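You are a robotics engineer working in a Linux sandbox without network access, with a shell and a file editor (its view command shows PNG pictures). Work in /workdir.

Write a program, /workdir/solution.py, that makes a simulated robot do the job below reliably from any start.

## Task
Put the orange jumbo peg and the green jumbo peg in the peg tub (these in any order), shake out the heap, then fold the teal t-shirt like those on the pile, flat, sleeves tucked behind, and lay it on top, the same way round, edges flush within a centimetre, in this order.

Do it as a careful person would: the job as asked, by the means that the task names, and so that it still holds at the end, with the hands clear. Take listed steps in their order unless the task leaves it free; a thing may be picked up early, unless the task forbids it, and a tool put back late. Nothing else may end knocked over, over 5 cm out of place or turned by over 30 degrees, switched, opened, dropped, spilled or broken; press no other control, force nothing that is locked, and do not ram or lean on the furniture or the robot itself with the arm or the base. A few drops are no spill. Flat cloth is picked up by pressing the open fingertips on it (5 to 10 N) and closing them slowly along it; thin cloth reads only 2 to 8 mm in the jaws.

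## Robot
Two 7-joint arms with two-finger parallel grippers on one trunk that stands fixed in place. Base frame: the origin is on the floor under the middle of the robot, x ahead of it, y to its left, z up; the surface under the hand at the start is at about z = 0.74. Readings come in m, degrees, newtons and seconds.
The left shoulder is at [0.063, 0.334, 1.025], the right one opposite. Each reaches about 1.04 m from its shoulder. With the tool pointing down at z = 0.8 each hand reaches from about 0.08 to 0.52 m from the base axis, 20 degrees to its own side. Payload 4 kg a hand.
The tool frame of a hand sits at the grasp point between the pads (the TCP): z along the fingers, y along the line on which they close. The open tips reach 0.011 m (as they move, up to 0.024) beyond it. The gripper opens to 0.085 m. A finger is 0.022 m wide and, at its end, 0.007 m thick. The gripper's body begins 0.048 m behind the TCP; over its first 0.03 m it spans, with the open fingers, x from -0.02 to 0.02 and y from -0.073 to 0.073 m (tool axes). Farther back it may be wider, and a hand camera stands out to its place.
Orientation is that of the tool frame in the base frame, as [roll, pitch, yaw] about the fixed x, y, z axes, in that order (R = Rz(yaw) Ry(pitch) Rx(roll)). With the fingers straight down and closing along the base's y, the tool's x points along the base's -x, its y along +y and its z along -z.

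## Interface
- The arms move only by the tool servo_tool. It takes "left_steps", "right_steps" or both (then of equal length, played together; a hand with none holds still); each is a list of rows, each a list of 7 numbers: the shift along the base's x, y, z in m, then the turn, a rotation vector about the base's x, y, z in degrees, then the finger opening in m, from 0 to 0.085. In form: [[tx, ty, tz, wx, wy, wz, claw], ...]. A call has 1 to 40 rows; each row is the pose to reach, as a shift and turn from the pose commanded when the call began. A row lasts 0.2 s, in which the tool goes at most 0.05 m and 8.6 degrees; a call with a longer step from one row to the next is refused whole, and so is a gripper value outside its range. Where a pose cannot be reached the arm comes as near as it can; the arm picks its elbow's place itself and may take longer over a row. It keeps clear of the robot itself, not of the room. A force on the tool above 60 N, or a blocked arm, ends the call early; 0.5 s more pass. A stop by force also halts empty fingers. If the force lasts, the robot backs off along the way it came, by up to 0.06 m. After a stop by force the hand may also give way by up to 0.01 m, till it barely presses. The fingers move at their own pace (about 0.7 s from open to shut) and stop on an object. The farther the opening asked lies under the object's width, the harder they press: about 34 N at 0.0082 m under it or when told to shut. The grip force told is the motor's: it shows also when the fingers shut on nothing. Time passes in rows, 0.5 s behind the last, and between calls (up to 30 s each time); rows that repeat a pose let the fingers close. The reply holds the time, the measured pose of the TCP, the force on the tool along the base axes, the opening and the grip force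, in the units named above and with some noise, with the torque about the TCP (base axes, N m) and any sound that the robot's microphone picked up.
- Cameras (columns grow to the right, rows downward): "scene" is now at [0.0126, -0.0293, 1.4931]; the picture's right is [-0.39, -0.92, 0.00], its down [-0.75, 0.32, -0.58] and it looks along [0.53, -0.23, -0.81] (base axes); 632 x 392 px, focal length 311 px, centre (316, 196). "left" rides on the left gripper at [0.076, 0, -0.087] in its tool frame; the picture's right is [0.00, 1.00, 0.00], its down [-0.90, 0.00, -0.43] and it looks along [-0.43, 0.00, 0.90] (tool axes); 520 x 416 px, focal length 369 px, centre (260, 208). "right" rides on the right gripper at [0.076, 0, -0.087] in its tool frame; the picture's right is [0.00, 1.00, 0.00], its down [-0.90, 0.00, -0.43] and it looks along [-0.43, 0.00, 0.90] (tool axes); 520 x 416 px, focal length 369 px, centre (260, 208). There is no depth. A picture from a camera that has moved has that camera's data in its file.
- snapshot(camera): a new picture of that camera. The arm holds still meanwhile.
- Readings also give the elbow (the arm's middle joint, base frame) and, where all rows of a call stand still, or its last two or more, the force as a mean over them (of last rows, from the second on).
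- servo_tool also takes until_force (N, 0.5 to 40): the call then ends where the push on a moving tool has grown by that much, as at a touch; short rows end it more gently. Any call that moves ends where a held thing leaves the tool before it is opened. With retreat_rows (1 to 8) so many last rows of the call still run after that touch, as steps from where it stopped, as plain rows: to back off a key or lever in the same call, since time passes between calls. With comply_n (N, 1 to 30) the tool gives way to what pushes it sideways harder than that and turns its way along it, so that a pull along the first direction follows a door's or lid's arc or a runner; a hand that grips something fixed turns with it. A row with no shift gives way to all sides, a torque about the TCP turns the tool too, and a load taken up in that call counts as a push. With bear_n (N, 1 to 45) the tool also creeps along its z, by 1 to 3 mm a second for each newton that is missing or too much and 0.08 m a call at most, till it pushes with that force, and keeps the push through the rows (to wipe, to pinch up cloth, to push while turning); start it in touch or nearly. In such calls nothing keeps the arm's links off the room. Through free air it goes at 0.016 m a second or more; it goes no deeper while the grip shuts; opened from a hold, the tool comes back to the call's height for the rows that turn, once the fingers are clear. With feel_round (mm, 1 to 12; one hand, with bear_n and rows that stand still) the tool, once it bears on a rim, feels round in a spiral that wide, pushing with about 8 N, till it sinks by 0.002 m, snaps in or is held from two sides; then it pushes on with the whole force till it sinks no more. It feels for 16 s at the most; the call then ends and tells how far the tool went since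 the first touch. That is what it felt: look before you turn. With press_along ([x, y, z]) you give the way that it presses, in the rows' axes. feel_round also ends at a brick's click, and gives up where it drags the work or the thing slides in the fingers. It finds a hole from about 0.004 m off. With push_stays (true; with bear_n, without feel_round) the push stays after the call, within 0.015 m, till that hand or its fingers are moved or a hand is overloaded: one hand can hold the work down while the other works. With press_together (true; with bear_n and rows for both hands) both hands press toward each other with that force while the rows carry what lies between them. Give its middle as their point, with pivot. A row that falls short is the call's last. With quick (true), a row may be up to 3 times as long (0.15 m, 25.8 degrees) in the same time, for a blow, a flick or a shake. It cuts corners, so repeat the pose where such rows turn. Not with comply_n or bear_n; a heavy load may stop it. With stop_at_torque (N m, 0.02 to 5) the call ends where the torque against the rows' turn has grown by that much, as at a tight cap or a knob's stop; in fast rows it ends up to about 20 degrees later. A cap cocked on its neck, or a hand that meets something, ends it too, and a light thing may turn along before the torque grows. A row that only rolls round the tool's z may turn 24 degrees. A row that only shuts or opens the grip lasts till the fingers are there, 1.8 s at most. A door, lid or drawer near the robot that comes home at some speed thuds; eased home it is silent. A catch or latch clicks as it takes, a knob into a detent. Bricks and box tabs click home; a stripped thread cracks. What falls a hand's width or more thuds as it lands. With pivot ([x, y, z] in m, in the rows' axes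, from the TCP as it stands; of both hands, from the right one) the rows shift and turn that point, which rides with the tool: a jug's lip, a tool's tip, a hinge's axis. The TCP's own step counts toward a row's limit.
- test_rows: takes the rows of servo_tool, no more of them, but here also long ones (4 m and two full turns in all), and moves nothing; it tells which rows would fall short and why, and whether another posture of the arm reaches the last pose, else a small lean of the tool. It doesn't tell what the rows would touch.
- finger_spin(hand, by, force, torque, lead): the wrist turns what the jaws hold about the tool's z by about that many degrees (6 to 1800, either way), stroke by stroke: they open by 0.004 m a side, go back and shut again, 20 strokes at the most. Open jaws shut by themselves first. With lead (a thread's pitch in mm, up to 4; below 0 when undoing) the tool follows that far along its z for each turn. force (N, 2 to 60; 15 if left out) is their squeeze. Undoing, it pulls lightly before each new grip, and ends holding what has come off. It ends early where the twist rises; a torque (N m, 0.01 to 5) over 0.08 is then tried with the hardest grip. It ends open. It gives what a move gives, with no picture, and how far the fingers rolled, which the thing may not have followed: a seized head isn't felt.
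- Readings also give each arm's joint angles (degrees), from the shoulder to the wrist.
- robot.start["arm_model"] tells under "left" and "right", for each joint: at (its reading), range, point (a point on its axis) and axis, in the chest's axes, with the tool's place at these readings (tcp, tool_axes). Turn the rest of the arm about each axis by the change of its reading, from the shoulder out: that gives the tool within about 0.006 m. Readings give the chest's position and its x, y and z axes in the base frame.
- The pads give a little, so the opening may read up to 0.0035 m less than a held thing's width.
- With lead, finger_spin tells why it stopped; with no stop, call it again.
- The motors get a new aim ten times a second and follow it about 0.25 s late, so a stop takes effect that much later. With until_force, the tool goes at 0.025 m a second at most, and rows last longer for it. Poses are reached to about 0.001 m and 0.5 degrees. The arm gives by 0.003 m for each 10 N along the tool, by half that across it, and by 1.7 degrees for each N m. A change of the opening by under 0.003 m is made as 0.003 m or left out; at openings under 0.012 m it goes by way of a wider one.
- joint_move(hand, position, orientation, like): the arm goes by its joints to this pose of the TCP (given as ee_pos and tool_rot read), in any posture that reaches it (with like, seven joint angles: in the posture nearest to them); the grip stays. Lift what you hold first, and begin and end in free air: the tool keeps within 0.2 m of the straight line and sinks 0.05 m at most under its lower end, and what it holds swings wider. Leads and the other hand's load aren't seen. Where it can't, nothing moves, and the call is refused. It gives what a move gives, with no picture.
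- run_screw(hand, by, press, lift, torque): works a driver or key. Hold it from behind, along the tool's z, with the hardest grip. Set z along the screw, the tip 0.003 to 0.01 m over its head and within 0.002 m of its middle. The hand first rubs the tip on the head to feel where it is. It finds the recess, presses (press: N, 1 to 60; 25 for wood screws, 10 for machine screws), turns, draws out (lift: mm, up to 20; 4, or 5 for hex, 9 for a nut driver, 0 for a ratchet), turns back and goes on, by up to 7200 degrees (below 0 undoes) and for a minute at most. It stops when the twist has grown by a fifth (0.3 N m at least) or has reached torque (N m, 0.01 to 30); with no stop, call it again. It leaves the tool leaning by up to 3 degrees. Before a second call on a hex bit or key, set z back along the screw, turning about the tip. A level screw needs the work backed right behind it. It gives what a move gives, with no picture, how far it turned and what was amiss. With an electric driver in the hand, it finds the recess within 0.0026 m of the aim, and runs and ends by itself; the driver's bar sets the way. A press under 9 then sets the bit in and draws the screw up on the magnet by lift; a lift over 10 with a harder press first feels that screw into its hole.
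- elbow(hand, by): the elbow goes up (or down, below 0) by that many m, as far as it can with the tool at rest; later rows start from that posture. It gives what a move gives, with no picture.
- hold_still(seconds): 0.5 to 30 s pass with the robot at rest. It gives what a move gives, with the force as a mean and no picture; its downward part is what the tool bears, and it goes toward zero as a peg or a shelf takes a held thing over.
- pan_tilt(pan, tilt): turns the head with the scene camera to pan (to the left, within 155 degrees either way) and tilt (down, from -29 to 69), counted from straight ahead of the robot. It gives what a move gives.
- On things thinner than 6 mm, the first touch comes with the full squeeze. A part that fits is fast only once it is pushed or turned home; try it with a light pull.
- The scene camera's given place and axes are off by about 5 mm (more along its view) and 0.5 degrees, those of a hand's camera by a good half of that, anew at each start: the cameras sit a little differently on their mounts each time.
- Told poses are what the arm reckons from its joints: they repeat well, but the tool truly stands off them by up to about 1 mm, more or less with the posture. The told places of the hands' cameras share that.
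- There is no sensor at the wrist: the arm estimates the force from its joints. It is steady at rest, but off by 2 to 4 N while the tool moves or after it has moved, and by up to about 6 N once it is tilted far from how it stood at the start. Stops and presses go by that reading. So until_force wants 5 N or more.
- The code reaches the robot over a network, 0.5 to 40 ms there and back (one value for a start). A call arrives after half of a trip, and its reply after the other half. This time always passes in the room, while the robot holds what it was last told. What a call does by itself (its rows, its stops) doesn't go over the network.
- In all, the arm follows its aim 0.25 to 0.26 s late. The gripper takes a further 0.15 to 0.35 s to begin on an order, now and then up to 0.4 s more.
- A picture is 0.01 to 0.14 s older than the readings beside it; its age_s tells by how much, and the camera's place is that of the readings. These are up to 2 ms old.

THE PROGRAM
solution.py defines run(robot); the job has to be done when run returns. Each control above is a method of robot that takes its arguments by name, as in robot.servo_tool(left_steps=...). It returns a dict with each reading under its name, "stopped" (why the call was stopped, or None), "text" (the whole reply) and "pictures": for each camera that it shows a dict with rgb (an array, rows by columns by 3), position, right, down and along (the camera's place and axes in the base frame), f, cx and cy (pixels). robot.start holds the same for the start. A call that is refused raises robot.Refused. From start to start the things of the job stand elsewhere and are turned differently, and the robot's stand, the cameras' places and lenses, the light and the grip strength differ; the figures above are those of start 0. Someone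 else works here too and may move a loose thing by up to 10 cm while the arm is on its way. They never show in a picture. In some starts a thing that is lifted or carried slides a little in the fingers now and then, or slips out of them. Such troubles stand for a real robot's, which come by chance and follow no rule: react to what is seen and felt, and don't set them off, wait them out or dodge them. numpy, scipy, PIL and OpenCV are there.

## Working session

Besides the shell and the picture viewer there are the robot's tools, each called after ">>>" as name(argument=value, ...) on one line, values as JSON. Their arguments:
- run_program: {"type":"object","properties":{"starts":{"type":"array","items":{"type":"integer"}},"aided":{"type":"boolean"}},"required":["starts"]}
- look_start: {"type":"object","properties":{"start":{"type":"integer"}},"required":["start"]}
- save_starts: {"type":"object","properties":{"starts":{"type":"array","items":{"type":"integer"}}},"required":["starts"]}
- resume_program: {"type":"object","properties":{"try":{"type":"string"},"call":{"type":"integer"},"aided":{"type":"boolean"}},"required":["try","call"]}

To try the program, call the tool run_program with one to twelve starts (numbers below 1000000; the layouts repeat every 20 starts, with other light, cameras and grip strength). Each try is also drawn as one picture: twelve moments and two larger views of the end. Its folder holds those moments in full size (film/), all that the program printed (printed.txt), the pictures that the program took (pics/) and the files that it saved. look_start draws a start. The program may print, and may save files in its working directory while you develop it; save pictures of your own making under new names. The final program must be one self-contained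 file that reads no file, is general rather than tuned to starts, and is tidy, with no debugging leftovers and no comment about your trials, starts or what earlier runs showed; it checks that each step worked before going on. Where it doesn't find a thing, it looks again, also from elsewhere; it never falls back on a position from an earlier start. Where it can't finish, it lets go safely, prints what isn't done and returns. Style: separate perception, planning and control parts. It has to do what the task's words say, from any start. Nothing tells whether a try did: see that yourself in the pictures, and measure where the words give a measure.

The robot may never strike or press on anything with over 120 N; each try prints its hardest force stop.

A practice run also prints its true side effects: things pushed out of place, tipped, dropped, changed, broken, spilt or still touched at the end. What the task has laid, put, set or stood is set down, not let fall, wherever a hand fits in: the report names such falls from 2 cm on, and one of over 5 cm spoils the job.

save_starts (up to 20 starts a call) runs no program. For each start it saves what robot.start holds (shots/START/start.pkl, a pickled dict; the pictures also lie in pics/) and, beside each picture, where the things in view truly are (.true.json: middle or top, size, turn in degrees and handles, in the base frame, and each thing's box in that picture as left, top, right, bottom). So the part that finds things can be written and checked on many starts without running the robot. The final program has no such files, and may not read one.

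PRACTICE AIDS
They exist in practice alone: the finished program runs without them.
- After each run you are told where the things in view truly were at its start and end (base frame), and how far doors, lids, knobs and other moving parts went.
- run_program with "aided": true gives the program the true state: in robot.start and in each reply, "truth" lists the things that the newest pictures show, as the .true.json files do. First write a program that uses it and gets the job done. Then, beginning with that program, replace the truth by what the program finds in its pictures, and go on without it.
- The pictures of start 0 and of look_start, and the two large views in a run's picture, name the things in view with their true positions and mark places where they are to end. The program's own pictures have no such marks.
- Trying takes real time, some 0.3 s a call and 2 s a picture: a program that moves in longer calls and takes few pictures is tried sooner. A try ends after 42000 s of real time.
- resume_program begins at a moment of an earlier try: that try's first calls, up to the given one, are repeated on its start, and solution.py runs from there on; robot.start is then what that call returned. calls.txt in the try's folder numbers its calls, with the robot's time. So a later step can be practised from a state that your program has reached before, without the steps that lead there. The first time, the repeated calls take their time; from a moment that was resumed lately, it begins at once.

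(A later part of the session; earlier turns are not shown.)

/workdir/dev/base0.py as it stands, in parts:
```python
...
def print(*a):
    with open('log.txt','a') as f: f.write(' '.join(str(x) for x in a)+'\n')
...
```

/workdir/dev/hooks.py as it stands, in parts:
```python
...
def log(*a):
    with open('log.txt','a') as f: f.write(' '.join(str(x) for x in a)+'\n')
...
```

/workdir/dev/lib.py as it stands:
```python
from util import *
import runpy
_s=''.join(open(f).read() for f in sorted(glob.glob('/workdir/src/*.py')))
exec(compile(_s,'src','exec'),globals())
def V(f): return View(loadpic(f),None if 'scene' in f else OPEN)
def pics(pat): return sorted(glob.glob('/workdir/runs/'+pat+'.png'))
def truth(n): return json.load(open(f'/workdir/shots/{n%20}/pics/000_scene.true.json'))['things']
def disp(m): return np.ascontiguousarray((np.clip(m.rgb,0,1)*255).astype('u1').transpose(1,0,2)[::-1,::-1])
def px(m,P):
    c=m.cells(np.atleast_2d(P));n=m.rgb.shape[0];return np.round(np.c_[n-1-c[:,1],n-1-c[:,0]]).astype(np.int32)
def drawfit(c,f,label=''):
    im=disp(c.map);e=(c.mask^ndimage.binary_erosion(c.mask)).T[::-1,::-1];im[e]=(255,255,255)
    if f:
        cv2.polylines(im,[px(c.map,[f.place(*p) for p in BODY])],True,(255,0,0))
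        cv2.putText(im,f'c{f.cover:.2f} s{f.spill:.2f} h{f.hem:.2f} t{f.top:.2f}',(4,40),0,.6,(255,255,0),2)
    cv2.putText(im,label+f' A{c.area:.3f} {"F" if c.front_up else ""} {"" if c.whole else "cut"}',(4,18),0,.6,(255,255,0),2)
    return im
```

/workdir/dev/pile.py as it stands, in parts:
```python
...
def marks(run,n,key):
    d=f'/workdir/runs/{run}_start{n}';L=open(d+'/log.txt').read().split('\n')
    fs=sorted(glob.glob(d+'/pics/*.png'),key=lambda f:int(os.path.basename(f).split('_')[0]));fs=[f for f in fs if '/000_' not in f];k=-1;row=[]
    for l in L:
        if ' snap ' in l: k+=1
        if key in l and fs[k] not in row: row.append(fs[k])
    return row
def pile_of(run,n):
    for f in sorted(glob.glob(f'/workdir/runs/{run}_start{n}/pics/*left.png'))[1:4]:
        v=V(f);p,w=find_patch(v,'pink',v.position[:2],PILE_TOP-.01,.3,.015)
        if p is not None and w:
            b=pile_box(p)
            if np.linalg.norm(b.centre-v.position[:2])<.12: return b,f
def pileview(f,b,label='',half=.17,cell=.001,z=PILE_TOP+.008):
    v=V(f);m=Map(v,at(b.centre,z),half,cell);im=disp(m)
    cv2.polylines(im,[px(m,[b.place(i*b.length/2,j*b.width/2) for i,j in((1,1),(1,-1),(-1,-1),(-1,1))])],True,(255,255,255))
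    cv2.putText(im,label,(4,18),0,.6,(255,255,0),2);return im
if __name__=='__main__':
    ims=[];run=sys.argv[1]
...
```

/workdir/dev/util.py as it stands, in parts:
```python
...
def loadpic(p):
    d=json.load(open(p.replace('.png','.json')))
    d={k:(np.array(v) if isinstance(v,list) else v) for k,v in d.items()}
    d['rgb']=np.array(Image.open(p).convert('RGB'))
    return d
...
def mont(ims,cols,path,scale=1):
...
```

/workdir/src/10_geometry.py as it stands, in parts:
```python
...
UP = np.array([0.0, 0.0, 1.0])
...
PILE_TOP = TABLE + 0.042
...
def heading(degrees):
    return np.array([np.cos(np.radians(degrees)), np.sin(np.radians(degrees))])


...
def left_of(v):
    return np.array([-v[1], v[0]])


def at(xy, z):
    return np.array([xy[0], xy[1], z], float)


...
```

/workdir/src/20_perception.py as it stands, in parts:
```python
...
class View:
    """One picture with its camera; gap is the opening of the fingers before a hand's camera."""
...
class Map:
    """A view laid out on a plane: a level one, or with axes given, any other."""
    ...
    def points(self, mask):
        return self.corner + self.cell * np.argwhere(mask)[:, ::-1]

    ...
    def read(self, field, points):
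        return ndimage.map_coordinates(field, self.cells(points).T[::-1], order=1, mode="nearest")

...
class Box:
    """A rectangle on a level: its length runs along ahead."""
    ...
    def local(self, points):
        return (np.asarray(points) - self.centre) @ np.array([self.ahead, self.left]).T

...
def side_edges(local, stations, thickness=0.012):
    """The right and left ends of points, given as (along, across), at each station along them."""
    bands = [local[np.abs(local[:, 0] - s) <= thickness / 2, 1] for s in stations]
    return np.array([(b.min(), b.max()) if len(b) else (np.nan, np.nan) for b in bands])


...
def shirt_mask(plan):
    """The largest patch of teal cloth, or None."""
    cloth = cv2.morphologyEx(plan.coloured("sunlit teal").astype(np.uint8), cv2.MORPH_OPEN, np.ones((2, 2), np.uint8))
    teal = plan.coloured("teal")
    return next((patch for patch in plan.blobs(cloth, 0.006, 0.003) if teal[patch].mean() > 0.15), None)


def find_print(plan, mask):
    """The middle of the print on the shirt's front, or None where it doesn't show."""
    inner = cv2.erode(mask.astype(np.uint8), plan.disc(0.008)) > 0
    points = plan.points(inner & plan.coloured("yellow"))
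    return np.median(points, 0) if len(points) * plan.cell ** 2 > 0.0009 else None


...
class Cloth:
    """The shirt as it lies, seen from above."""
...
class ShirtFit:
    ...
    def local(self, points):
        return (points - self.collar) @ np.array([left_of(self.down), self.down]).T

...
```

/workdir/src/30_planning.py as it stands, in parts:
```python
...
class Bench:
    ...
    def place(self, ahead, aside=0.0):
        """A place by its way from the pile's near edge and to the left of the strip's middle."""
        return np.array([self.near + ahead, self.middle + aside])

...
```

```bash
cd /workdir; for d in runs/020_*; do echo $d; grep -E "OVERH|STRIP|stretch|TROUBLE|Trouble" $d/log.txt | cut -c1-200; done; cd dev; python3 pile.py 020 201,202,203,205,207,208,212,213,217,218 "0" 5
```

```text
runs/020_start201
  > STRIP [ 0.562 -0.113] 0.6738853701198159 0.43378340066605325 [78 80 83 83 85 85 88 88 88 88 89 89 87 87 85 86 86 82 80]
  > STRIP[86 86 85 85 85 85 86 86 86 86 86 87 87 87 89 88 92 96 96]
  > OVERHANG [-0.006 -0.001 -0.008  0.008] print [-0.018  0.004]
runs/020_start202
  > STRIP [ 0.61  -0.191] -1.157020140831074 0.43407139630500774 [81 79 78 80 80 79 83 82 84 84 83 85 84 82 81 79 79 76 74]
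  > STRIP[79 80 80 80 79 79 80 80 82 83 81 82 82 82 83 81 80 78 76]
  > stretch {'left': array([-0.   ,  0.003,  0.   ]), 'right': array([ 0.   , -0.003,  0.   ])}
  > OVERHANG [-0.011  0.007 -0.002  0.002] print [-0.01   0.001]
runs/020_start203
  > STRIP [ 0.549 -0.157] -0.4444095523699429 0.42475288880075 [84 86 86 82 78 71 75 79 83 87 89 90 90 90 90 90 88 88]
  > STRIP[82 82 80 80 81 81 85 85 87 87 88 88 90 90 90 90 88 85]
  > OVERHANG [-0.    -0.004  0.014  0.024] print [-0.028  0.023]
runs/020_start205
  > STRIP [ 0.576 -0.089] 9.125241311235467 0.43528058880234477 [ 79  80  81  82  83  84  84  85  86  87  86  85  82  79  74  71  90 105 103]
  > STRIP[88 87 86 85 84 83 83 84 84 84 84 85 85 85 86 88 88 87 86]
  > OVERHANG [-0.003  0.001 -0.014  0.024] print [-0.016  0.012]
runs/020_start207
  > STRIP [ 0.57  -0.142] -8.578639897340755 0.4353646848651327 [84 83 83 84 84 83 83 82 82 81 80 79 78 77 76 76 75 74 74]
  > STRIP[84 84 83 82 82 83 83 83 84 84 82 80 78 76 72 72 77 80 83]
  > stretch {'left': array([-0.   ,  0.003,  0.   ]), 'right': array([ 0.   , -0.003,  0.   ])}
  > OVERHANG [-0.002 -0.006  0.014 -0.001] print [-0.024  0.007]
runs/020_start208
  > STRIP [ 0.561 -0.01 ] 7.086283918105385 0.441517864855751 [81 84 85 86 87 88 88 89 90 90 90 89 88 85 81 77 75 79 82]
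  > STRIP[91 91 90 90 87 87 86 87 87 87 87 86 86 85 85 84 83 81 79]
  > OVERHANG [ 0.002 -0.013  0.002 -0.008] print [-0.032 -0.009]
runs/020_start209
    raise Trouble(f"the {colour} peg isn't to be found")
<run_path>.Trouble: the green peg isn't to be found
runs/020_start212
  > STRIP [ 0.557 -0.166] -1.8339980379271432 0.4334443622852372 [88 85 84 82 83 81 82 85 87 86 85 85 84 85 85 84 83 83 80]
  > STRIP[81 81 84 83 83 82 84 85 86 86 87 88 86 87 85 82 79 77 76]
  > OVERHANG [ 0.007 -0.005 -0.003  0.005] print [-0.032  0.001]
runs/020_start213
  > STRIP [ 0.686 -0.002] 4.122166868095228 0.4431043116348444 [83 85 84 83 85 84 85 87 87 86 87 87 86 82 81 82 81 73 73]
  > STRIP[85 85 85 84 84 84 84 86 86 87 86 86 85 83 82 81 79 78 76]
  > OVERHANG [ 0.001  0.002 -0.005 -0.002] print [-0.026 -0.007]
runs/020_start214
runs/020_start217
  > STRIP [ 0.61  -0.205] 1.1992815887044437 0.4238204668830673 [80 76 73 73 75 76 78 79 81 82 84 84 85 81 78 76 70 75]
  > STRIP[78 78 76 77 77 76 78 78 79 79 80 80 79 79 79 80 82 81]
  > OVERHANG [ 0.006 -0.009 -0.003  0.001] print [-0.032 -0.005]
runs/020_start218
  > STRIP [ 0.563 -0.091] 0.4174143943879384 0.4406401587500555 [89 89 89 87 88 88 88 90 90 90 90 91 91 91 91 89 89 87 86]
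  > STRIP[89 89 89 89 88 88 88 88 88 88 90 89 89 91 91 91 89 89 90]
  > stretch {'left': array([-0.001,  0.003, -0.004]), 'right': array([ 0.   , -0.003,  0.   ])}
  > OVERHANG [ 0.005 -0.01   0.003  0.01 ] print [-0.035  0.023]
```

View /workdir/view/a.png

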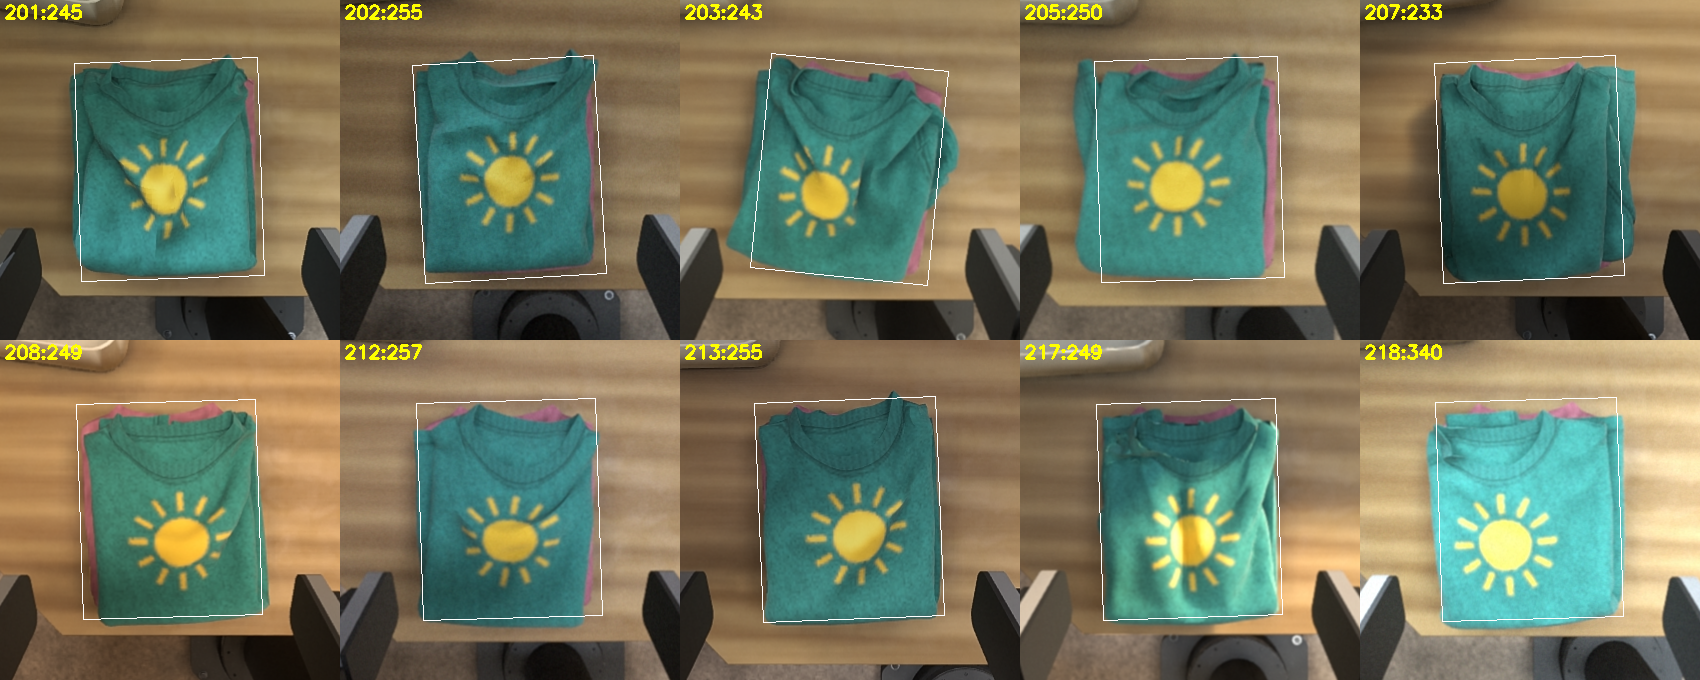

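```bash
cd /workdir/dev && cat > ex.py <<'EOF'
"""ex.py run starts tags: tagged pictures"""
import sys
from pile import *
def tagged(run,n):
    d=f'/workdir/runs/{run}_start{n}';L=open(d+'/log.txt').read().split('\n')
    fs=sorted(glob.glob(d+'/pics/*.png'),key=lambda f:int(os.path.basename(f).split('_')[0]));fs=[f for f in fs if '/000_' not in f];k=-1;T={}
    for l in L:
        if ' snap ' in l: k+=1
        if '> PIC' in l: T[tuple(l.split()[2:4])]=fs[k]
    return T
def upright(f,b,along,label,cell=.0016):
    v=V(f);m=Map(v,at(b.place(along,0),PILE_TOP+.22),.26,cell,(at(-b.left,0),-UP))
    im=np.ascontiguousarray((np.clip(m.rgb,0,1)*255).astype('u1')[:,70:-70]);cv2.line(im,(im.shape[1]//2,0),(im.shape[1]//2,20),(255,255,255));cv2.line(im,(im.shape[1]//2,290),(im.shape[1]//2,325),(255,255,255))
    cv2.putText(im,label,(4,18),0,.5,(255,255,0),2);return im
if __name__=='__main__':
    run=sys.argv[1];ims=[]
    for n in sys.argv[2].split(','):
        b,_=pile_of(run,n);T=tagged(run,n)
        for t in sys.argv[3].split(','):
            tag,cam=t.split(':');cam={'s':'scene','l':'left','r':'right'}[cam]
            f=T.get((tag,cam))
            if f is None: ims.append(np.zeros_like(ims[-1]));continue
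            ims.append(upright(f,b,.08,n+' '+t) if tag[0]=='H' else pileview(f,b,n+' '+t,half=.16,cell=.0011,z=PILE_TOP+(.006 if tag[0]=='L' else .015)))
    mont(ims,int(sys.argv[4]),'/workdir/view/a.png',1)
EOF
python3 ex.py 020 201,202,203,205,207,208,212,213,217,218 H0:s,H1:s,H2:s 9
```

```text
(no output)
```

View /workdir/view/a.png

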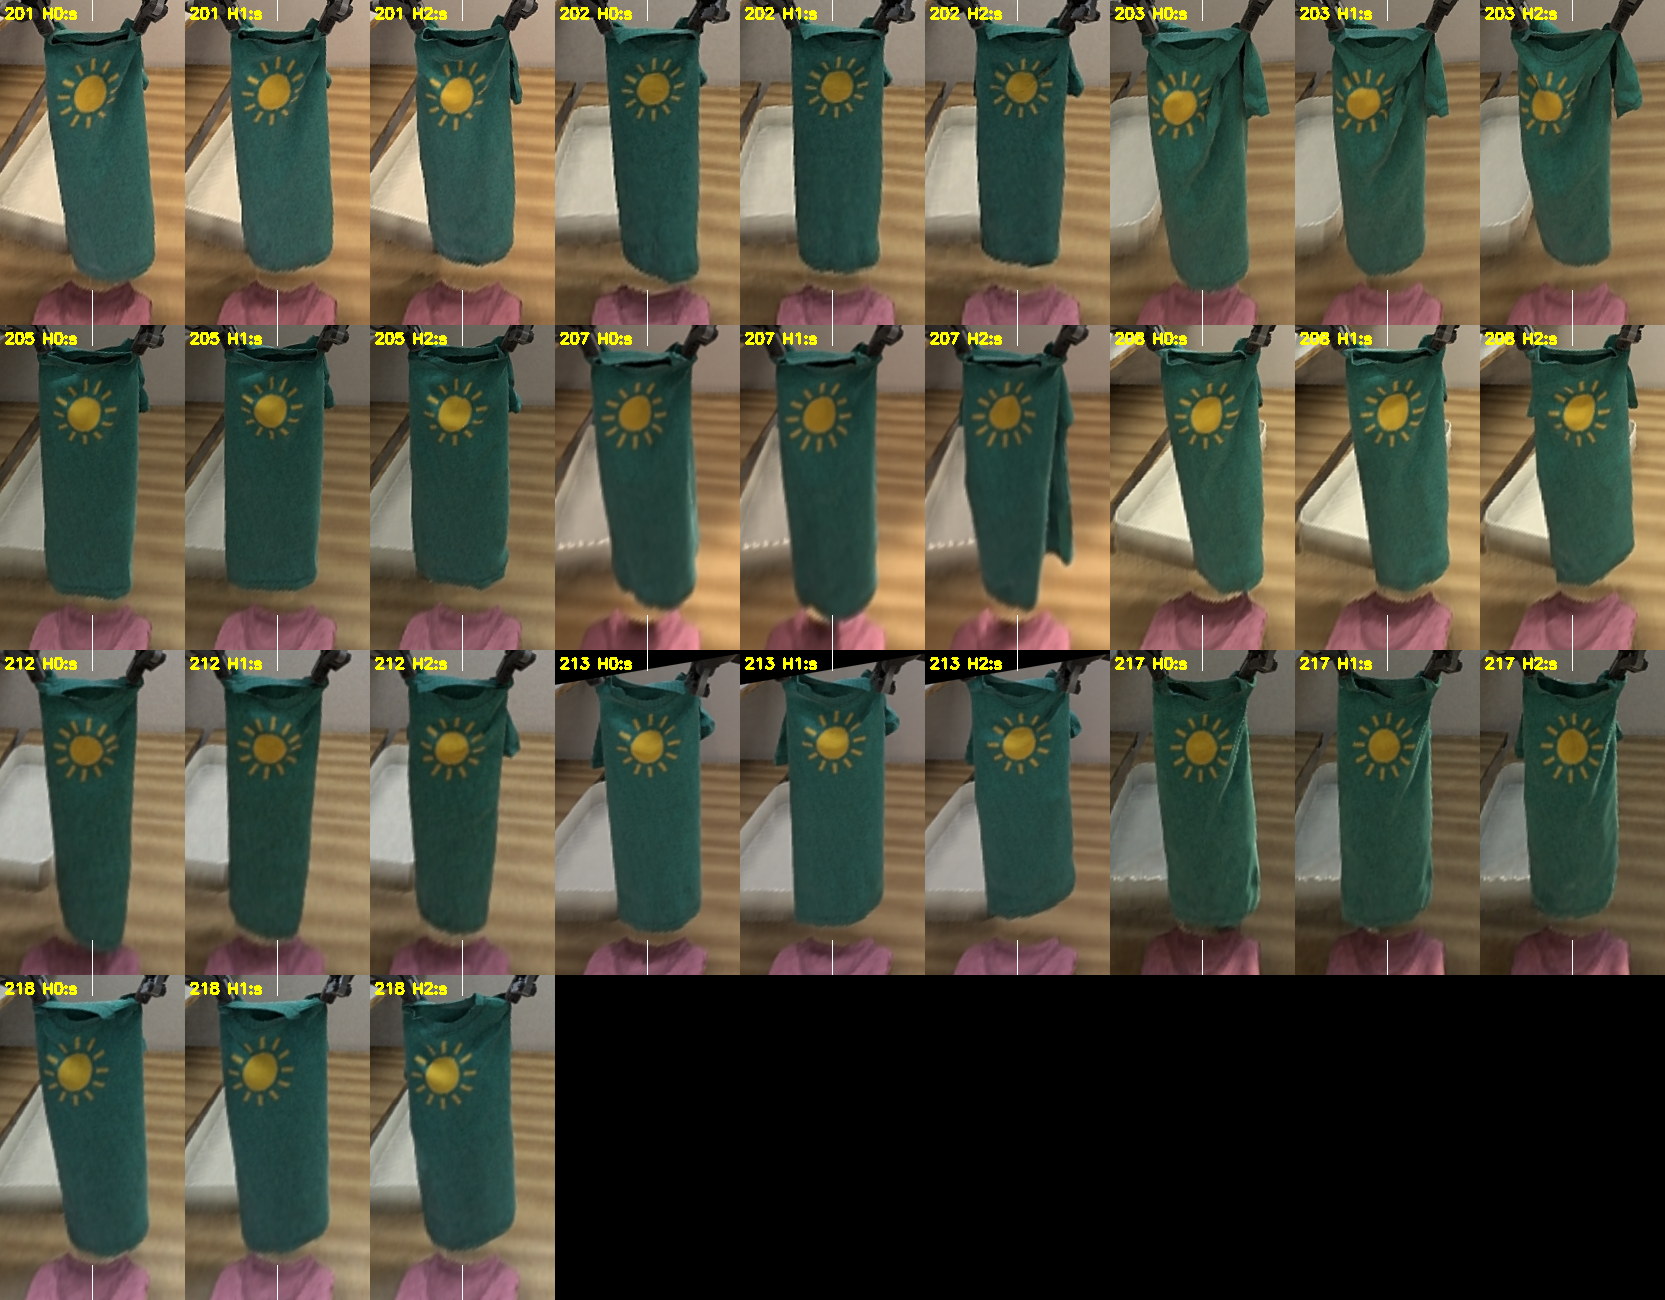

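```bash
cd /workdir/dev && python3 ex.py 020 201,202,205,208,212,213,217,218 L1:l,L1:r,U1:s,U+12:s,U-12:s,U2:s 6
```

```text
(no output)
```

View /workdir/view/a.png

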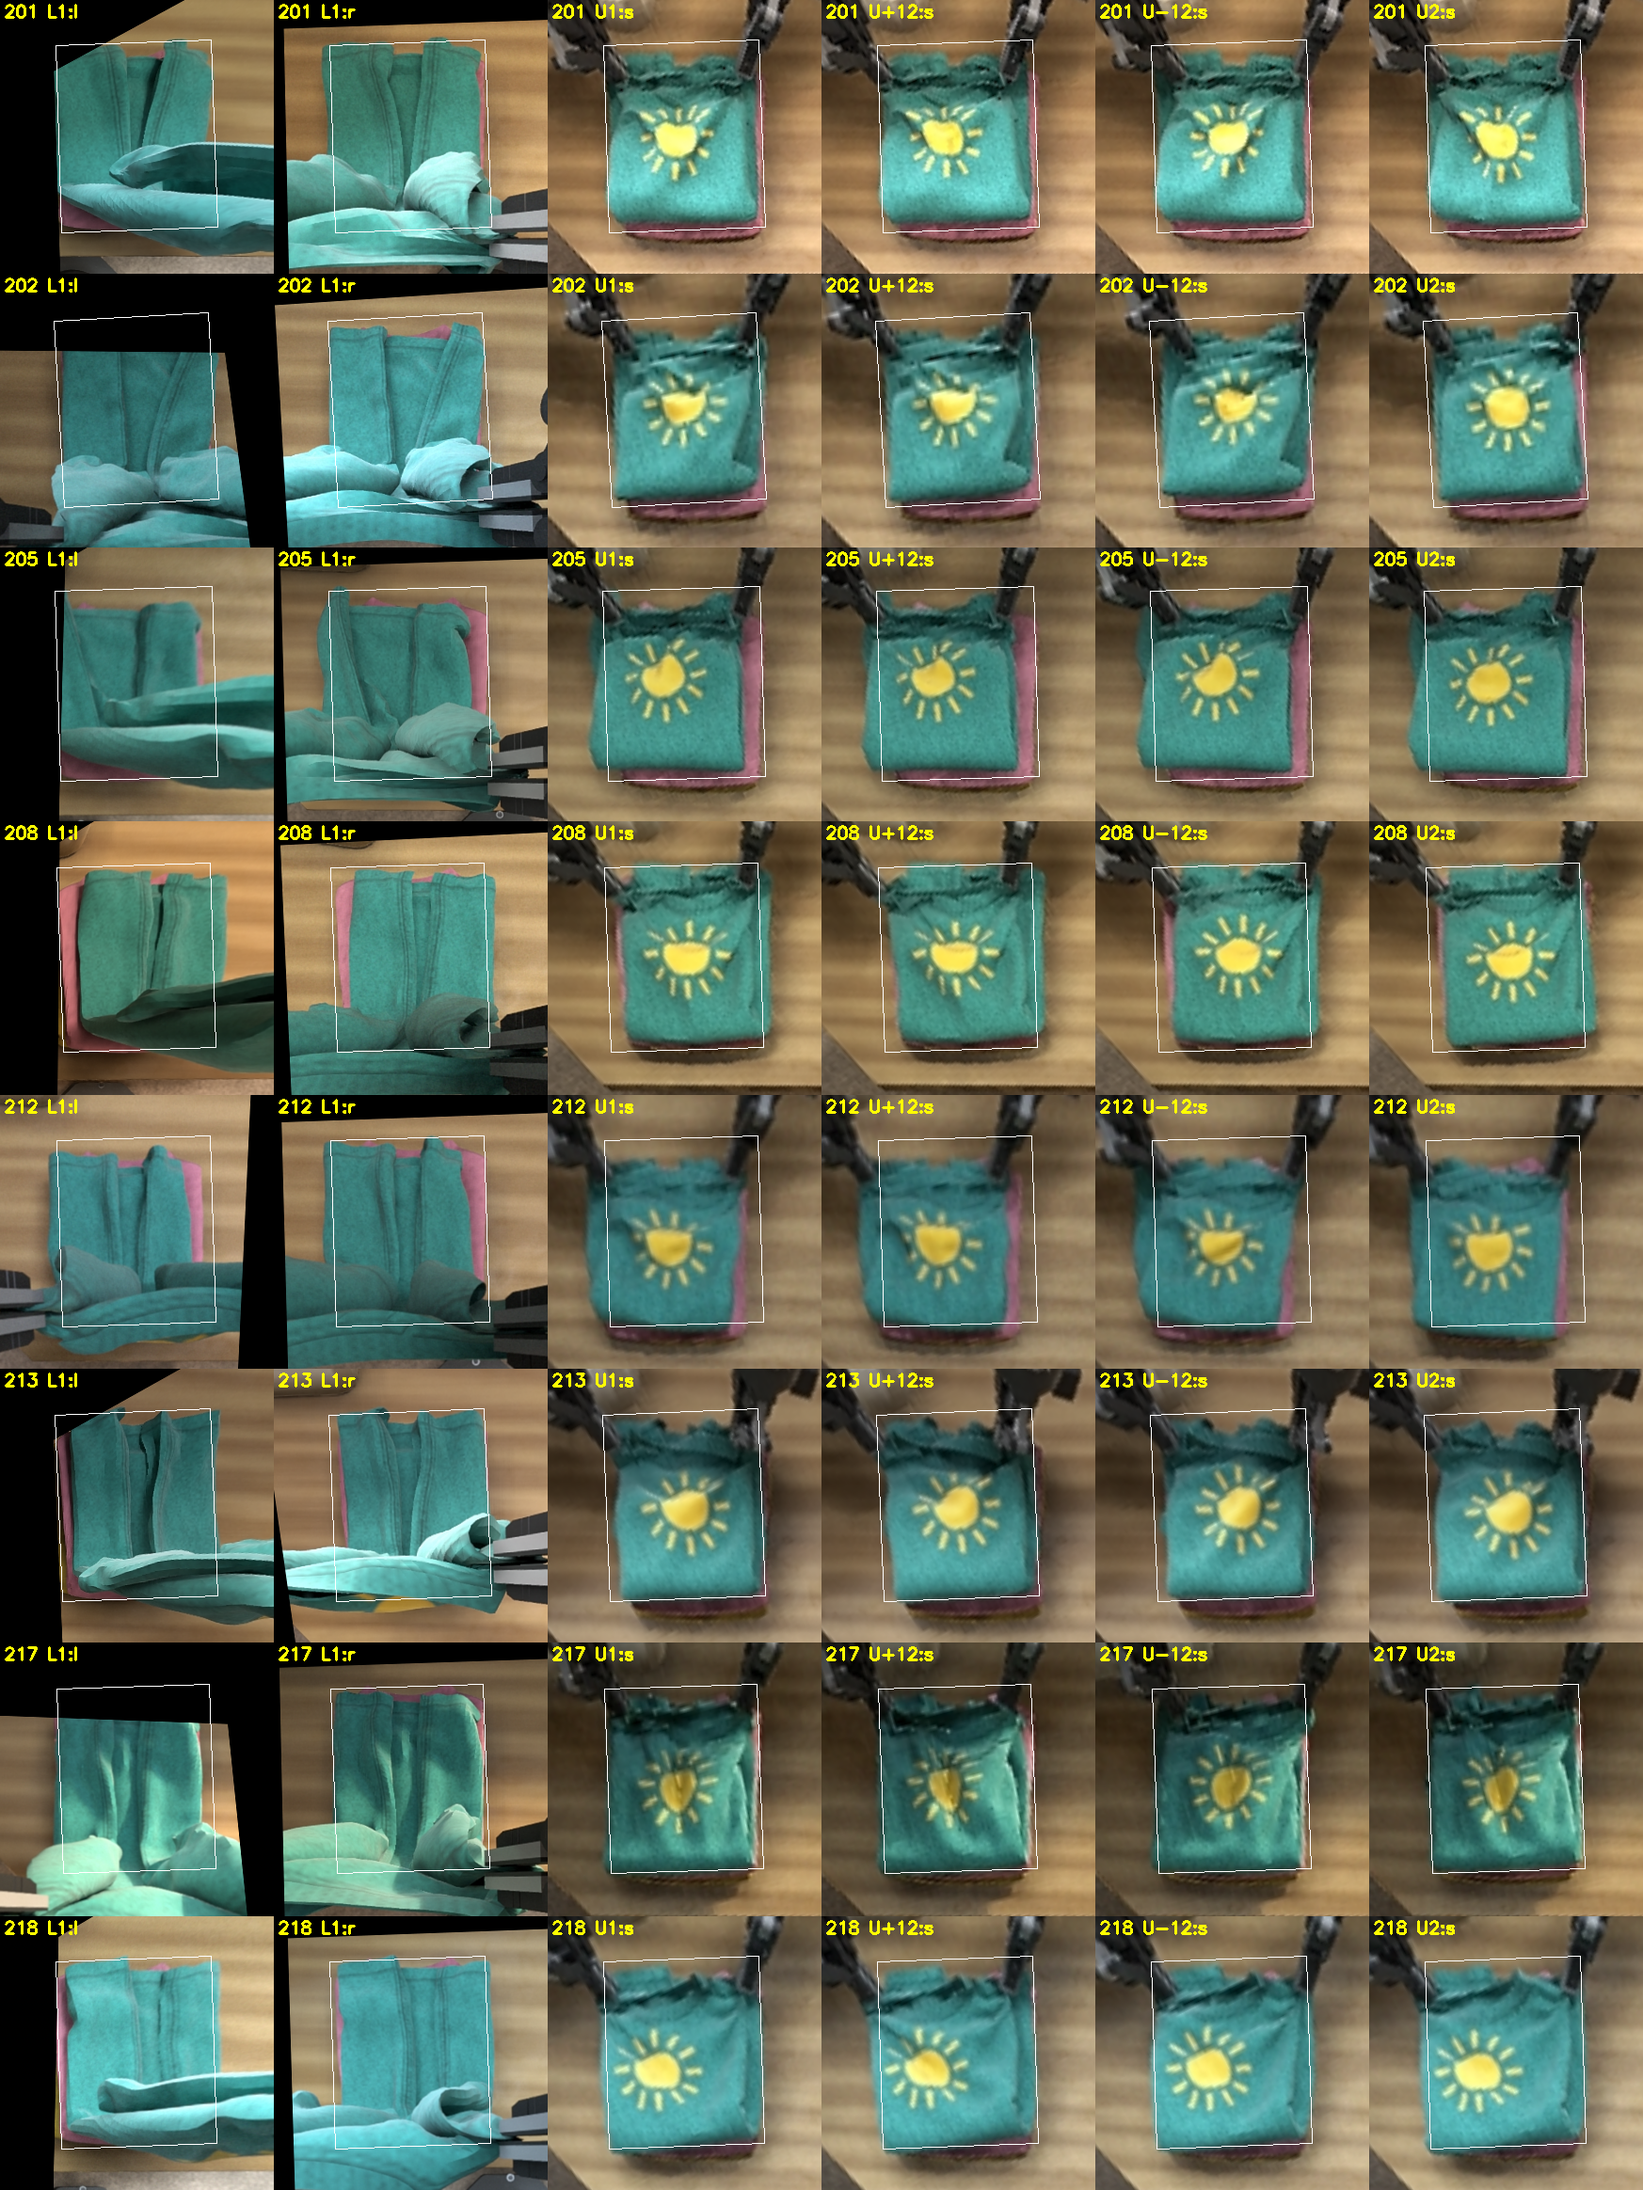

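```bash
cd /workdir/dev && cat > m.py <<'EOF'
from ex import *
import re
def pile2(run,n):
    L=[l for l in open(f'/workdir/runs/{run}_start{n}/log.txt') if l.startswith('pile')][-1]
    x=[float(v) for v in re.findall(r'-?\d+\.\d*',L)];a=heading(x[2])
    return Box(np.array([[i*x[3]/2,j*x[4]/2] for i in(-1,1) for j in(-1,1)]*3)@np.array([a,left_of(a)])+x[:2],a)
if __name__=='__main__':
  for n in (201,202,203,205,207,208,212,213,217,218):
    b=pile2('020',n);T=tagged('020',n);print(n,b.centre.round(3),round(b.length,3),round(b.width,3))
    for t in ('H0','H1','H2','H3'):
        if (t,'scene') not in T: continue
        v=V(T[t,'scene']);ax=(at(b.left,0),UP);c=at(b.place(.08,0),PILE_TOP+.22);m=Map(v,c,.24,.002,ax)
        P=m.points(shirt_mask(m))-np.array(ax)@c;e=side_edges(P[:,::-1],[.12,.06,0,-.06,-.12]);pr=find_print(m,shirt_mask(m))-np.array(ax)@c
        print('  ',t,'mid',(e.mean(1)*1e3).round(),'w',((e[:,1]-e[:,0])*1e3).round(),'low',round(P[:,1].min()+.22,3),'print',(pr*1e3).round())
    for t in ('L1','L2'):
        v=View(loadpic(T[t,'right']),0.0);c=Cloth(v,b.centre,PILE_TOP+.006,.2);P=b.local(c.points)
        e=side_edges(P,[0,.03,.06,.085]);far=side_edges(P[:,::-1],[-.05,0,.05])[:,1]
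        print('  ',t,'mid',(e.mean(1)*1e3).round(),'w',((e[:,1]-e[:,0])*1e3).round(),'far',((far-b.length/2)*1e3).round())
EOF
python3 m.py; grep -B4 "> stretch" ../runs/020_start2{02,07,18}/log.txt | cut -c1-150;
```

```text
201 [0.395 0.181] 0.219 0.181
   H0 mid [ -3.  -6. -13. -21. -28.] w [158. 152. 146. 142. 132.] low 0.038 print [  6. 112.]
   H1 mid [  0.  -2.  -7. -11. -15.] w [152. 148. 146. 142. 134.] low 0.052 print [  6. 116.]
   H2 mid [ -8.  -1.  -6. -11. -13.] w [164. 146. 144. 134. 122.] low 0.064 print [ 10. 110.]
   L1 mid [ 9.  8. 11. 11.] w [174. 174. 180. 182.] far [  3. -11.   2.]
   L2 mid [10. 11. 12. 13.] w [180. 180. 174. 174.] far [ 1.  2. -4.]
202 [0.494 0.11 ] 0.218 0.181
   H0 mid [ -8.  -8. -11. -13. -14.] w [144. 136. 130. 126. 116.] low 0.032 print [ -8. 118.]
   H1 mid [-6. -5. -6. -6. -6.] w [144. 138. 136. 132. 124.] low 0.05 print [ -6. 120.]
   H2 mid [-16.  -1.  -3.  -2.  -1.] w [172. 134. 134. 128. 118.] low 0.06 print [ -6. 122.]
   H3 mid [-15.   0.  -1.   0.   1.] w [174. 136. 138. 132. 122.] low 0.052 print [ -6. 124.]
   L1 mid [8. 5. 3. 4.] w [177. 179. 181. 176.] far [-10. -21. -10.]
   L2 mid [14. 16. 18. 20.] w [169. 166. 159. 152.] far [ -5. -15.  -6.]
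203 [0.401 0.15 ] 0.215 0.178
../runs/020_start202/log.txt-  > PIC H2 scene
../runs/020_start202/log.txt-#198 servo 1 {'until_force': 5} t=543.3 real=3794 
../runs/020_start202/log.txt-      l [0.565 0.191 1.244] F [-1.5, -0.6, 0.2] gap 0.0036 35.9 q [ 10  22  12  46 -24 100  82]
../runs/020_start202/log.txt-      r [0.571 0.035 1.24 ] F [-0.4, 0.5, 0.9] gap 0.0029 27.1 q [ 28  26  -1  46 -14  80  68]
../runs/020_start202/log.txt:  > stretch {'left': array([-0.   ,  0.003,  0.   ]), 'right': array([ 0.   , -0.003,  0.   ])}
--
../runs/020_start207/log.txt-  > PIC H2 scene
../runs/020_start207/log.txt-#178 servo 1 {'until_force': 5} t=458.9 real=2975 
../runs/020_start207/log.txt-      l [0.467 0.264 1.245] F [-1.8, -0.7, 2.0] gap 0.0032 41.5 q [ 10   7  21  67 -24  99 -85]
../runs/020_start207/log.txt-      r [0.471 0.099 1.241] F [-1.3, 1.4, -1.1] gap 0.0023 37.3 q [ 41  25   4  45 -17  88  54]
../runs/020_start207/log.txt:  > stretch {'left': array([-0.   ,  0.003,  0.   ]), 'right': array([ 0.   , -0.003,  0.   ])}
--
../runs/020_start218/log.txt-  > PIC H2 scene
../runs/020_start218/log.txt-#276 servo 1 {'until_force': 5} t=747.8 real=4512 
../runs/020_start218/log.txt-      l [0.515 0.318 1.24 ] F [-0.4, -2.5, -0.9] gap 0.0031 25.5 q [ -1  16  19  56 -28 104 -78]
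../runs/020_start218/log.txt-      r [0.52  0.142 1.24 ] F [-0.7, 1.1, -1.2] gap 0.002 19.8 q [44 29  3 40 -8 80 54]
../runs/020_start218/log.txt:  > stretch {'left': array([-0.001,  0.003, -0.004]), 'right': array([ 0.   , -0.003,  0.   ])}Traceback (most recent call last):
  File "/workdir/dev/m.py", line 13, in <module>
    P=m.points(shirt_mask(m))-np.array(ax)@c;e=side_edges(P[:,::-1],[.12,.06,0,-.06,-.12]);pr=find_print(m,shirt_mask(m))-np.array(ax)@c
                                                                                              ~~~~~~~~~~~~~~~~~~~~~~~~~~~^~~~~~~~~~~~~~~
TypeError: unsupported operand type(s) for -: 'NoneType' and 'float'
```

```bash
cd /workdir/dev && sed -i 's/pr=find_print(m,shirt_mask(m))-np.array(ax)@c/pr=find_print(m,shirt_mask(m));pr=np.zeros(2) if pr is None else pr-np.array(ax)@c/' m.py && python3 m.py | tail -n +15
```

```text
   H0 mid [-5.  9.  6. -1. -8.] w [186. 150. 140. 130. 120.] low 0.022 print [0. 0.]
   H1 mid [-1. 14. 12.  9.  5.] w [178. 144. 136. 126. 118.] low 0.046 print [0. 0.]
   H2 mid [-10.  14.  12.   3.  -5.] w [192. 140. 132. 118. 102.] low 0.064 print [0. 0.]
   L1 mid [24. 23. 23. 23.] w [169. 165. 167. 168.] far [ 2. -8. -1.]
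   L2 mid [26. 24. 22. 23.] w [173. 163. 161. 159.] far [ -1. -10.  -8.]
205 [0.456 0.21 ] 0.221 0.184
   H0 mid [7. 8. 7. 7. 9.] w [162. 152. 146. 142. 134.] low 0.046 print [ 12. 118.]
   H1 mid [ 9.  9. 10. 11. 13.] w [158. 154. 152. 146. 142.] low 0.06 print [ 10. 124.]
   H2 mid [1. 7. 6. 7. 4.] w [174. 154. 152. 150. 140.] low 0.064 print [ 12. 120.]
   L1 mid [17. 20. 20. 20.] w [170. 174. 176. 168.] far [-18. -20. -17.]
   L2 mid [13. 15. 14. 14.] w [178. 184. 188. 188.] far [-24. -24. -21.]
207 [0.393 0.18 ] 0.22 0.183
   H0 mid [12.  6.  1. -7. -8.] w [152. 148. 146. 138. 124.] low 0.036 print [ 20. 118.]
   H1 mid [13. 10.  7.  3.  0.] w [154. 148. 142. 134. 124.] low 0.016 print [ 22. 114.]
   H2 mid [ 5.  5.  2. -5. 14.] w [178. 158. 160. 150.  92.] low 0.036 print [ 20. 118.]
   H3 mid [ 6.  7.  4. -3. -6.] w [184. 162. 168. 158. 148.] low 0.02 print [ 22. 120.]
   L1 mid [ 6.  0. -5. -9.] w [160. 162. 166. 164.] far [ -1. -24.  -8.]
   L2 mid [ -2.  -5. -10. -12.] w [184. 188. 192. 190.] far [ -9. -28.  -8.]
208 [0.392 0.282] 0.216 0.178
   H0 mid [-13. -21. -28. -34. -42.] w [142. 134. 124. 112. 100.] low 0.058 print [ -8. 116.]
   H1 mid [-13. -19. -25. -29. -35.] w [146. 142. 130. 122. 114.] low 0.06 print [-10. 120.]
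   H2 mid [ -7. -15. -19. -26. -20.] w [154. 146. 142. 128. 100.] low 0.072 print [-12. 120.]
   L1 mid [-11. -12. -15. -18.] w [167. 167. 165. 164.] far [-12.  -6.  -2.]
   L2 mid [-8. -8. -9. -7.] w [168. 163. 157. 158.] far [-10. -10. -10.]
212 [0.451 0.121] 0.217 0.179
   H0 mid [6. 7. 4. 2. 1.] w [144. 134. 124. 116. 106.] low 0.006 print [ 12. 100.]
   H1 mid [ 9. 12. 14. 16. 19.] w [142. 136. 128. 124. 114.] low 0.026 print [ 14. 102.]
   H2 mid [ 1. 15. 15. 15. 17.] w [174. 142. 134. 126. 114.] low 0.034 print [ 18. 102.]
   L1 mid [17. 16. 19. 19.] w [170. 166. 158. 160.] far [-12. -20.  -7.]
   L2 mid [16. 14. 19. 20.] w [160. 158. 154. 160.] far [-20. -22. -17.]
213 [0.574 0.318] 0.22 0.182
   H0 mid [ -2.  -3.  -7. -10. -14.] w [176. 150. 142. 136. 128.] low 0.034 print [  0. 106.]
   H1 mid [ 4. -3. -4. -5. -5.] w [168. 150. 144. 142. 138.] low 0.042 print [ -2. 112.]
   H2 mid [ -3.  -3.  -8. -12. -16.] w [166. 150. 144. 140. 136.] low 0.056 print [ -2. 110.]
   L1 mid [-6. -4. -4. -3.] w [165. 163. 167. 166.] far [ -4. -13.   4.]
   L2 mid [-3. -2. -1. -2.] w [171. 170. 172. 169.] far [-8. -9. -4.]
217 [0.491 0.129] 0.215 0.179
   H0 mid [  4.   1.  -5. -11. -15.] w [152. 150. 150. 146. 142.] low 0.04 print [  2. 104.]
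   H1 mid [7. 9. 7. 6. 5.] w [150. 146. 146. 144. 142.] low 0.042 print [  6. 106.]
   H2 mid [8. 7. 4. 2. 2.] w [168. 146. 144. 140. 128.] low 0.056 print [  2. 106.]
   L1 mid [4. 4. 7. 4.] w [172. 170. 168. 164.] far [ -9. -18.  -6.]
   L2 mid [1. 2. 5. 5.] w [174. 174. 168. 166.] far [ -1. -12.   3.]
218 [0.442 0.228] 0.22 0.182
   H0 mid [  5.   0.  -7. -13. -19.] w [162. 156. 150. 138. 130.] low 0.036 print [ 28. 107.]
   H1 mid [ 8.  4.  0. -4. -9.] w [164. 160. 152. 144. 138.] low 0.042 print [ 27. 108.]
   H2 mid [10.  6.  2. -3. -8.] w [164. 160. 156. 150. 140.] low 0.046 print [ 32. 102.]
   H3 mid [12.  7.  3.  0. -5.] w [172. 162. 158. 156. 150.] low 0.038 print [ 32. 106.]
   L1 mid [-7. -7. -6. -5.] w [178. 176. 176. 176.] far [-7. -8.  2.]
   L2 mid [-2. -4. -7. -7.] w [184. 182. 178. 180.] far [-5. -6.  6.]
```

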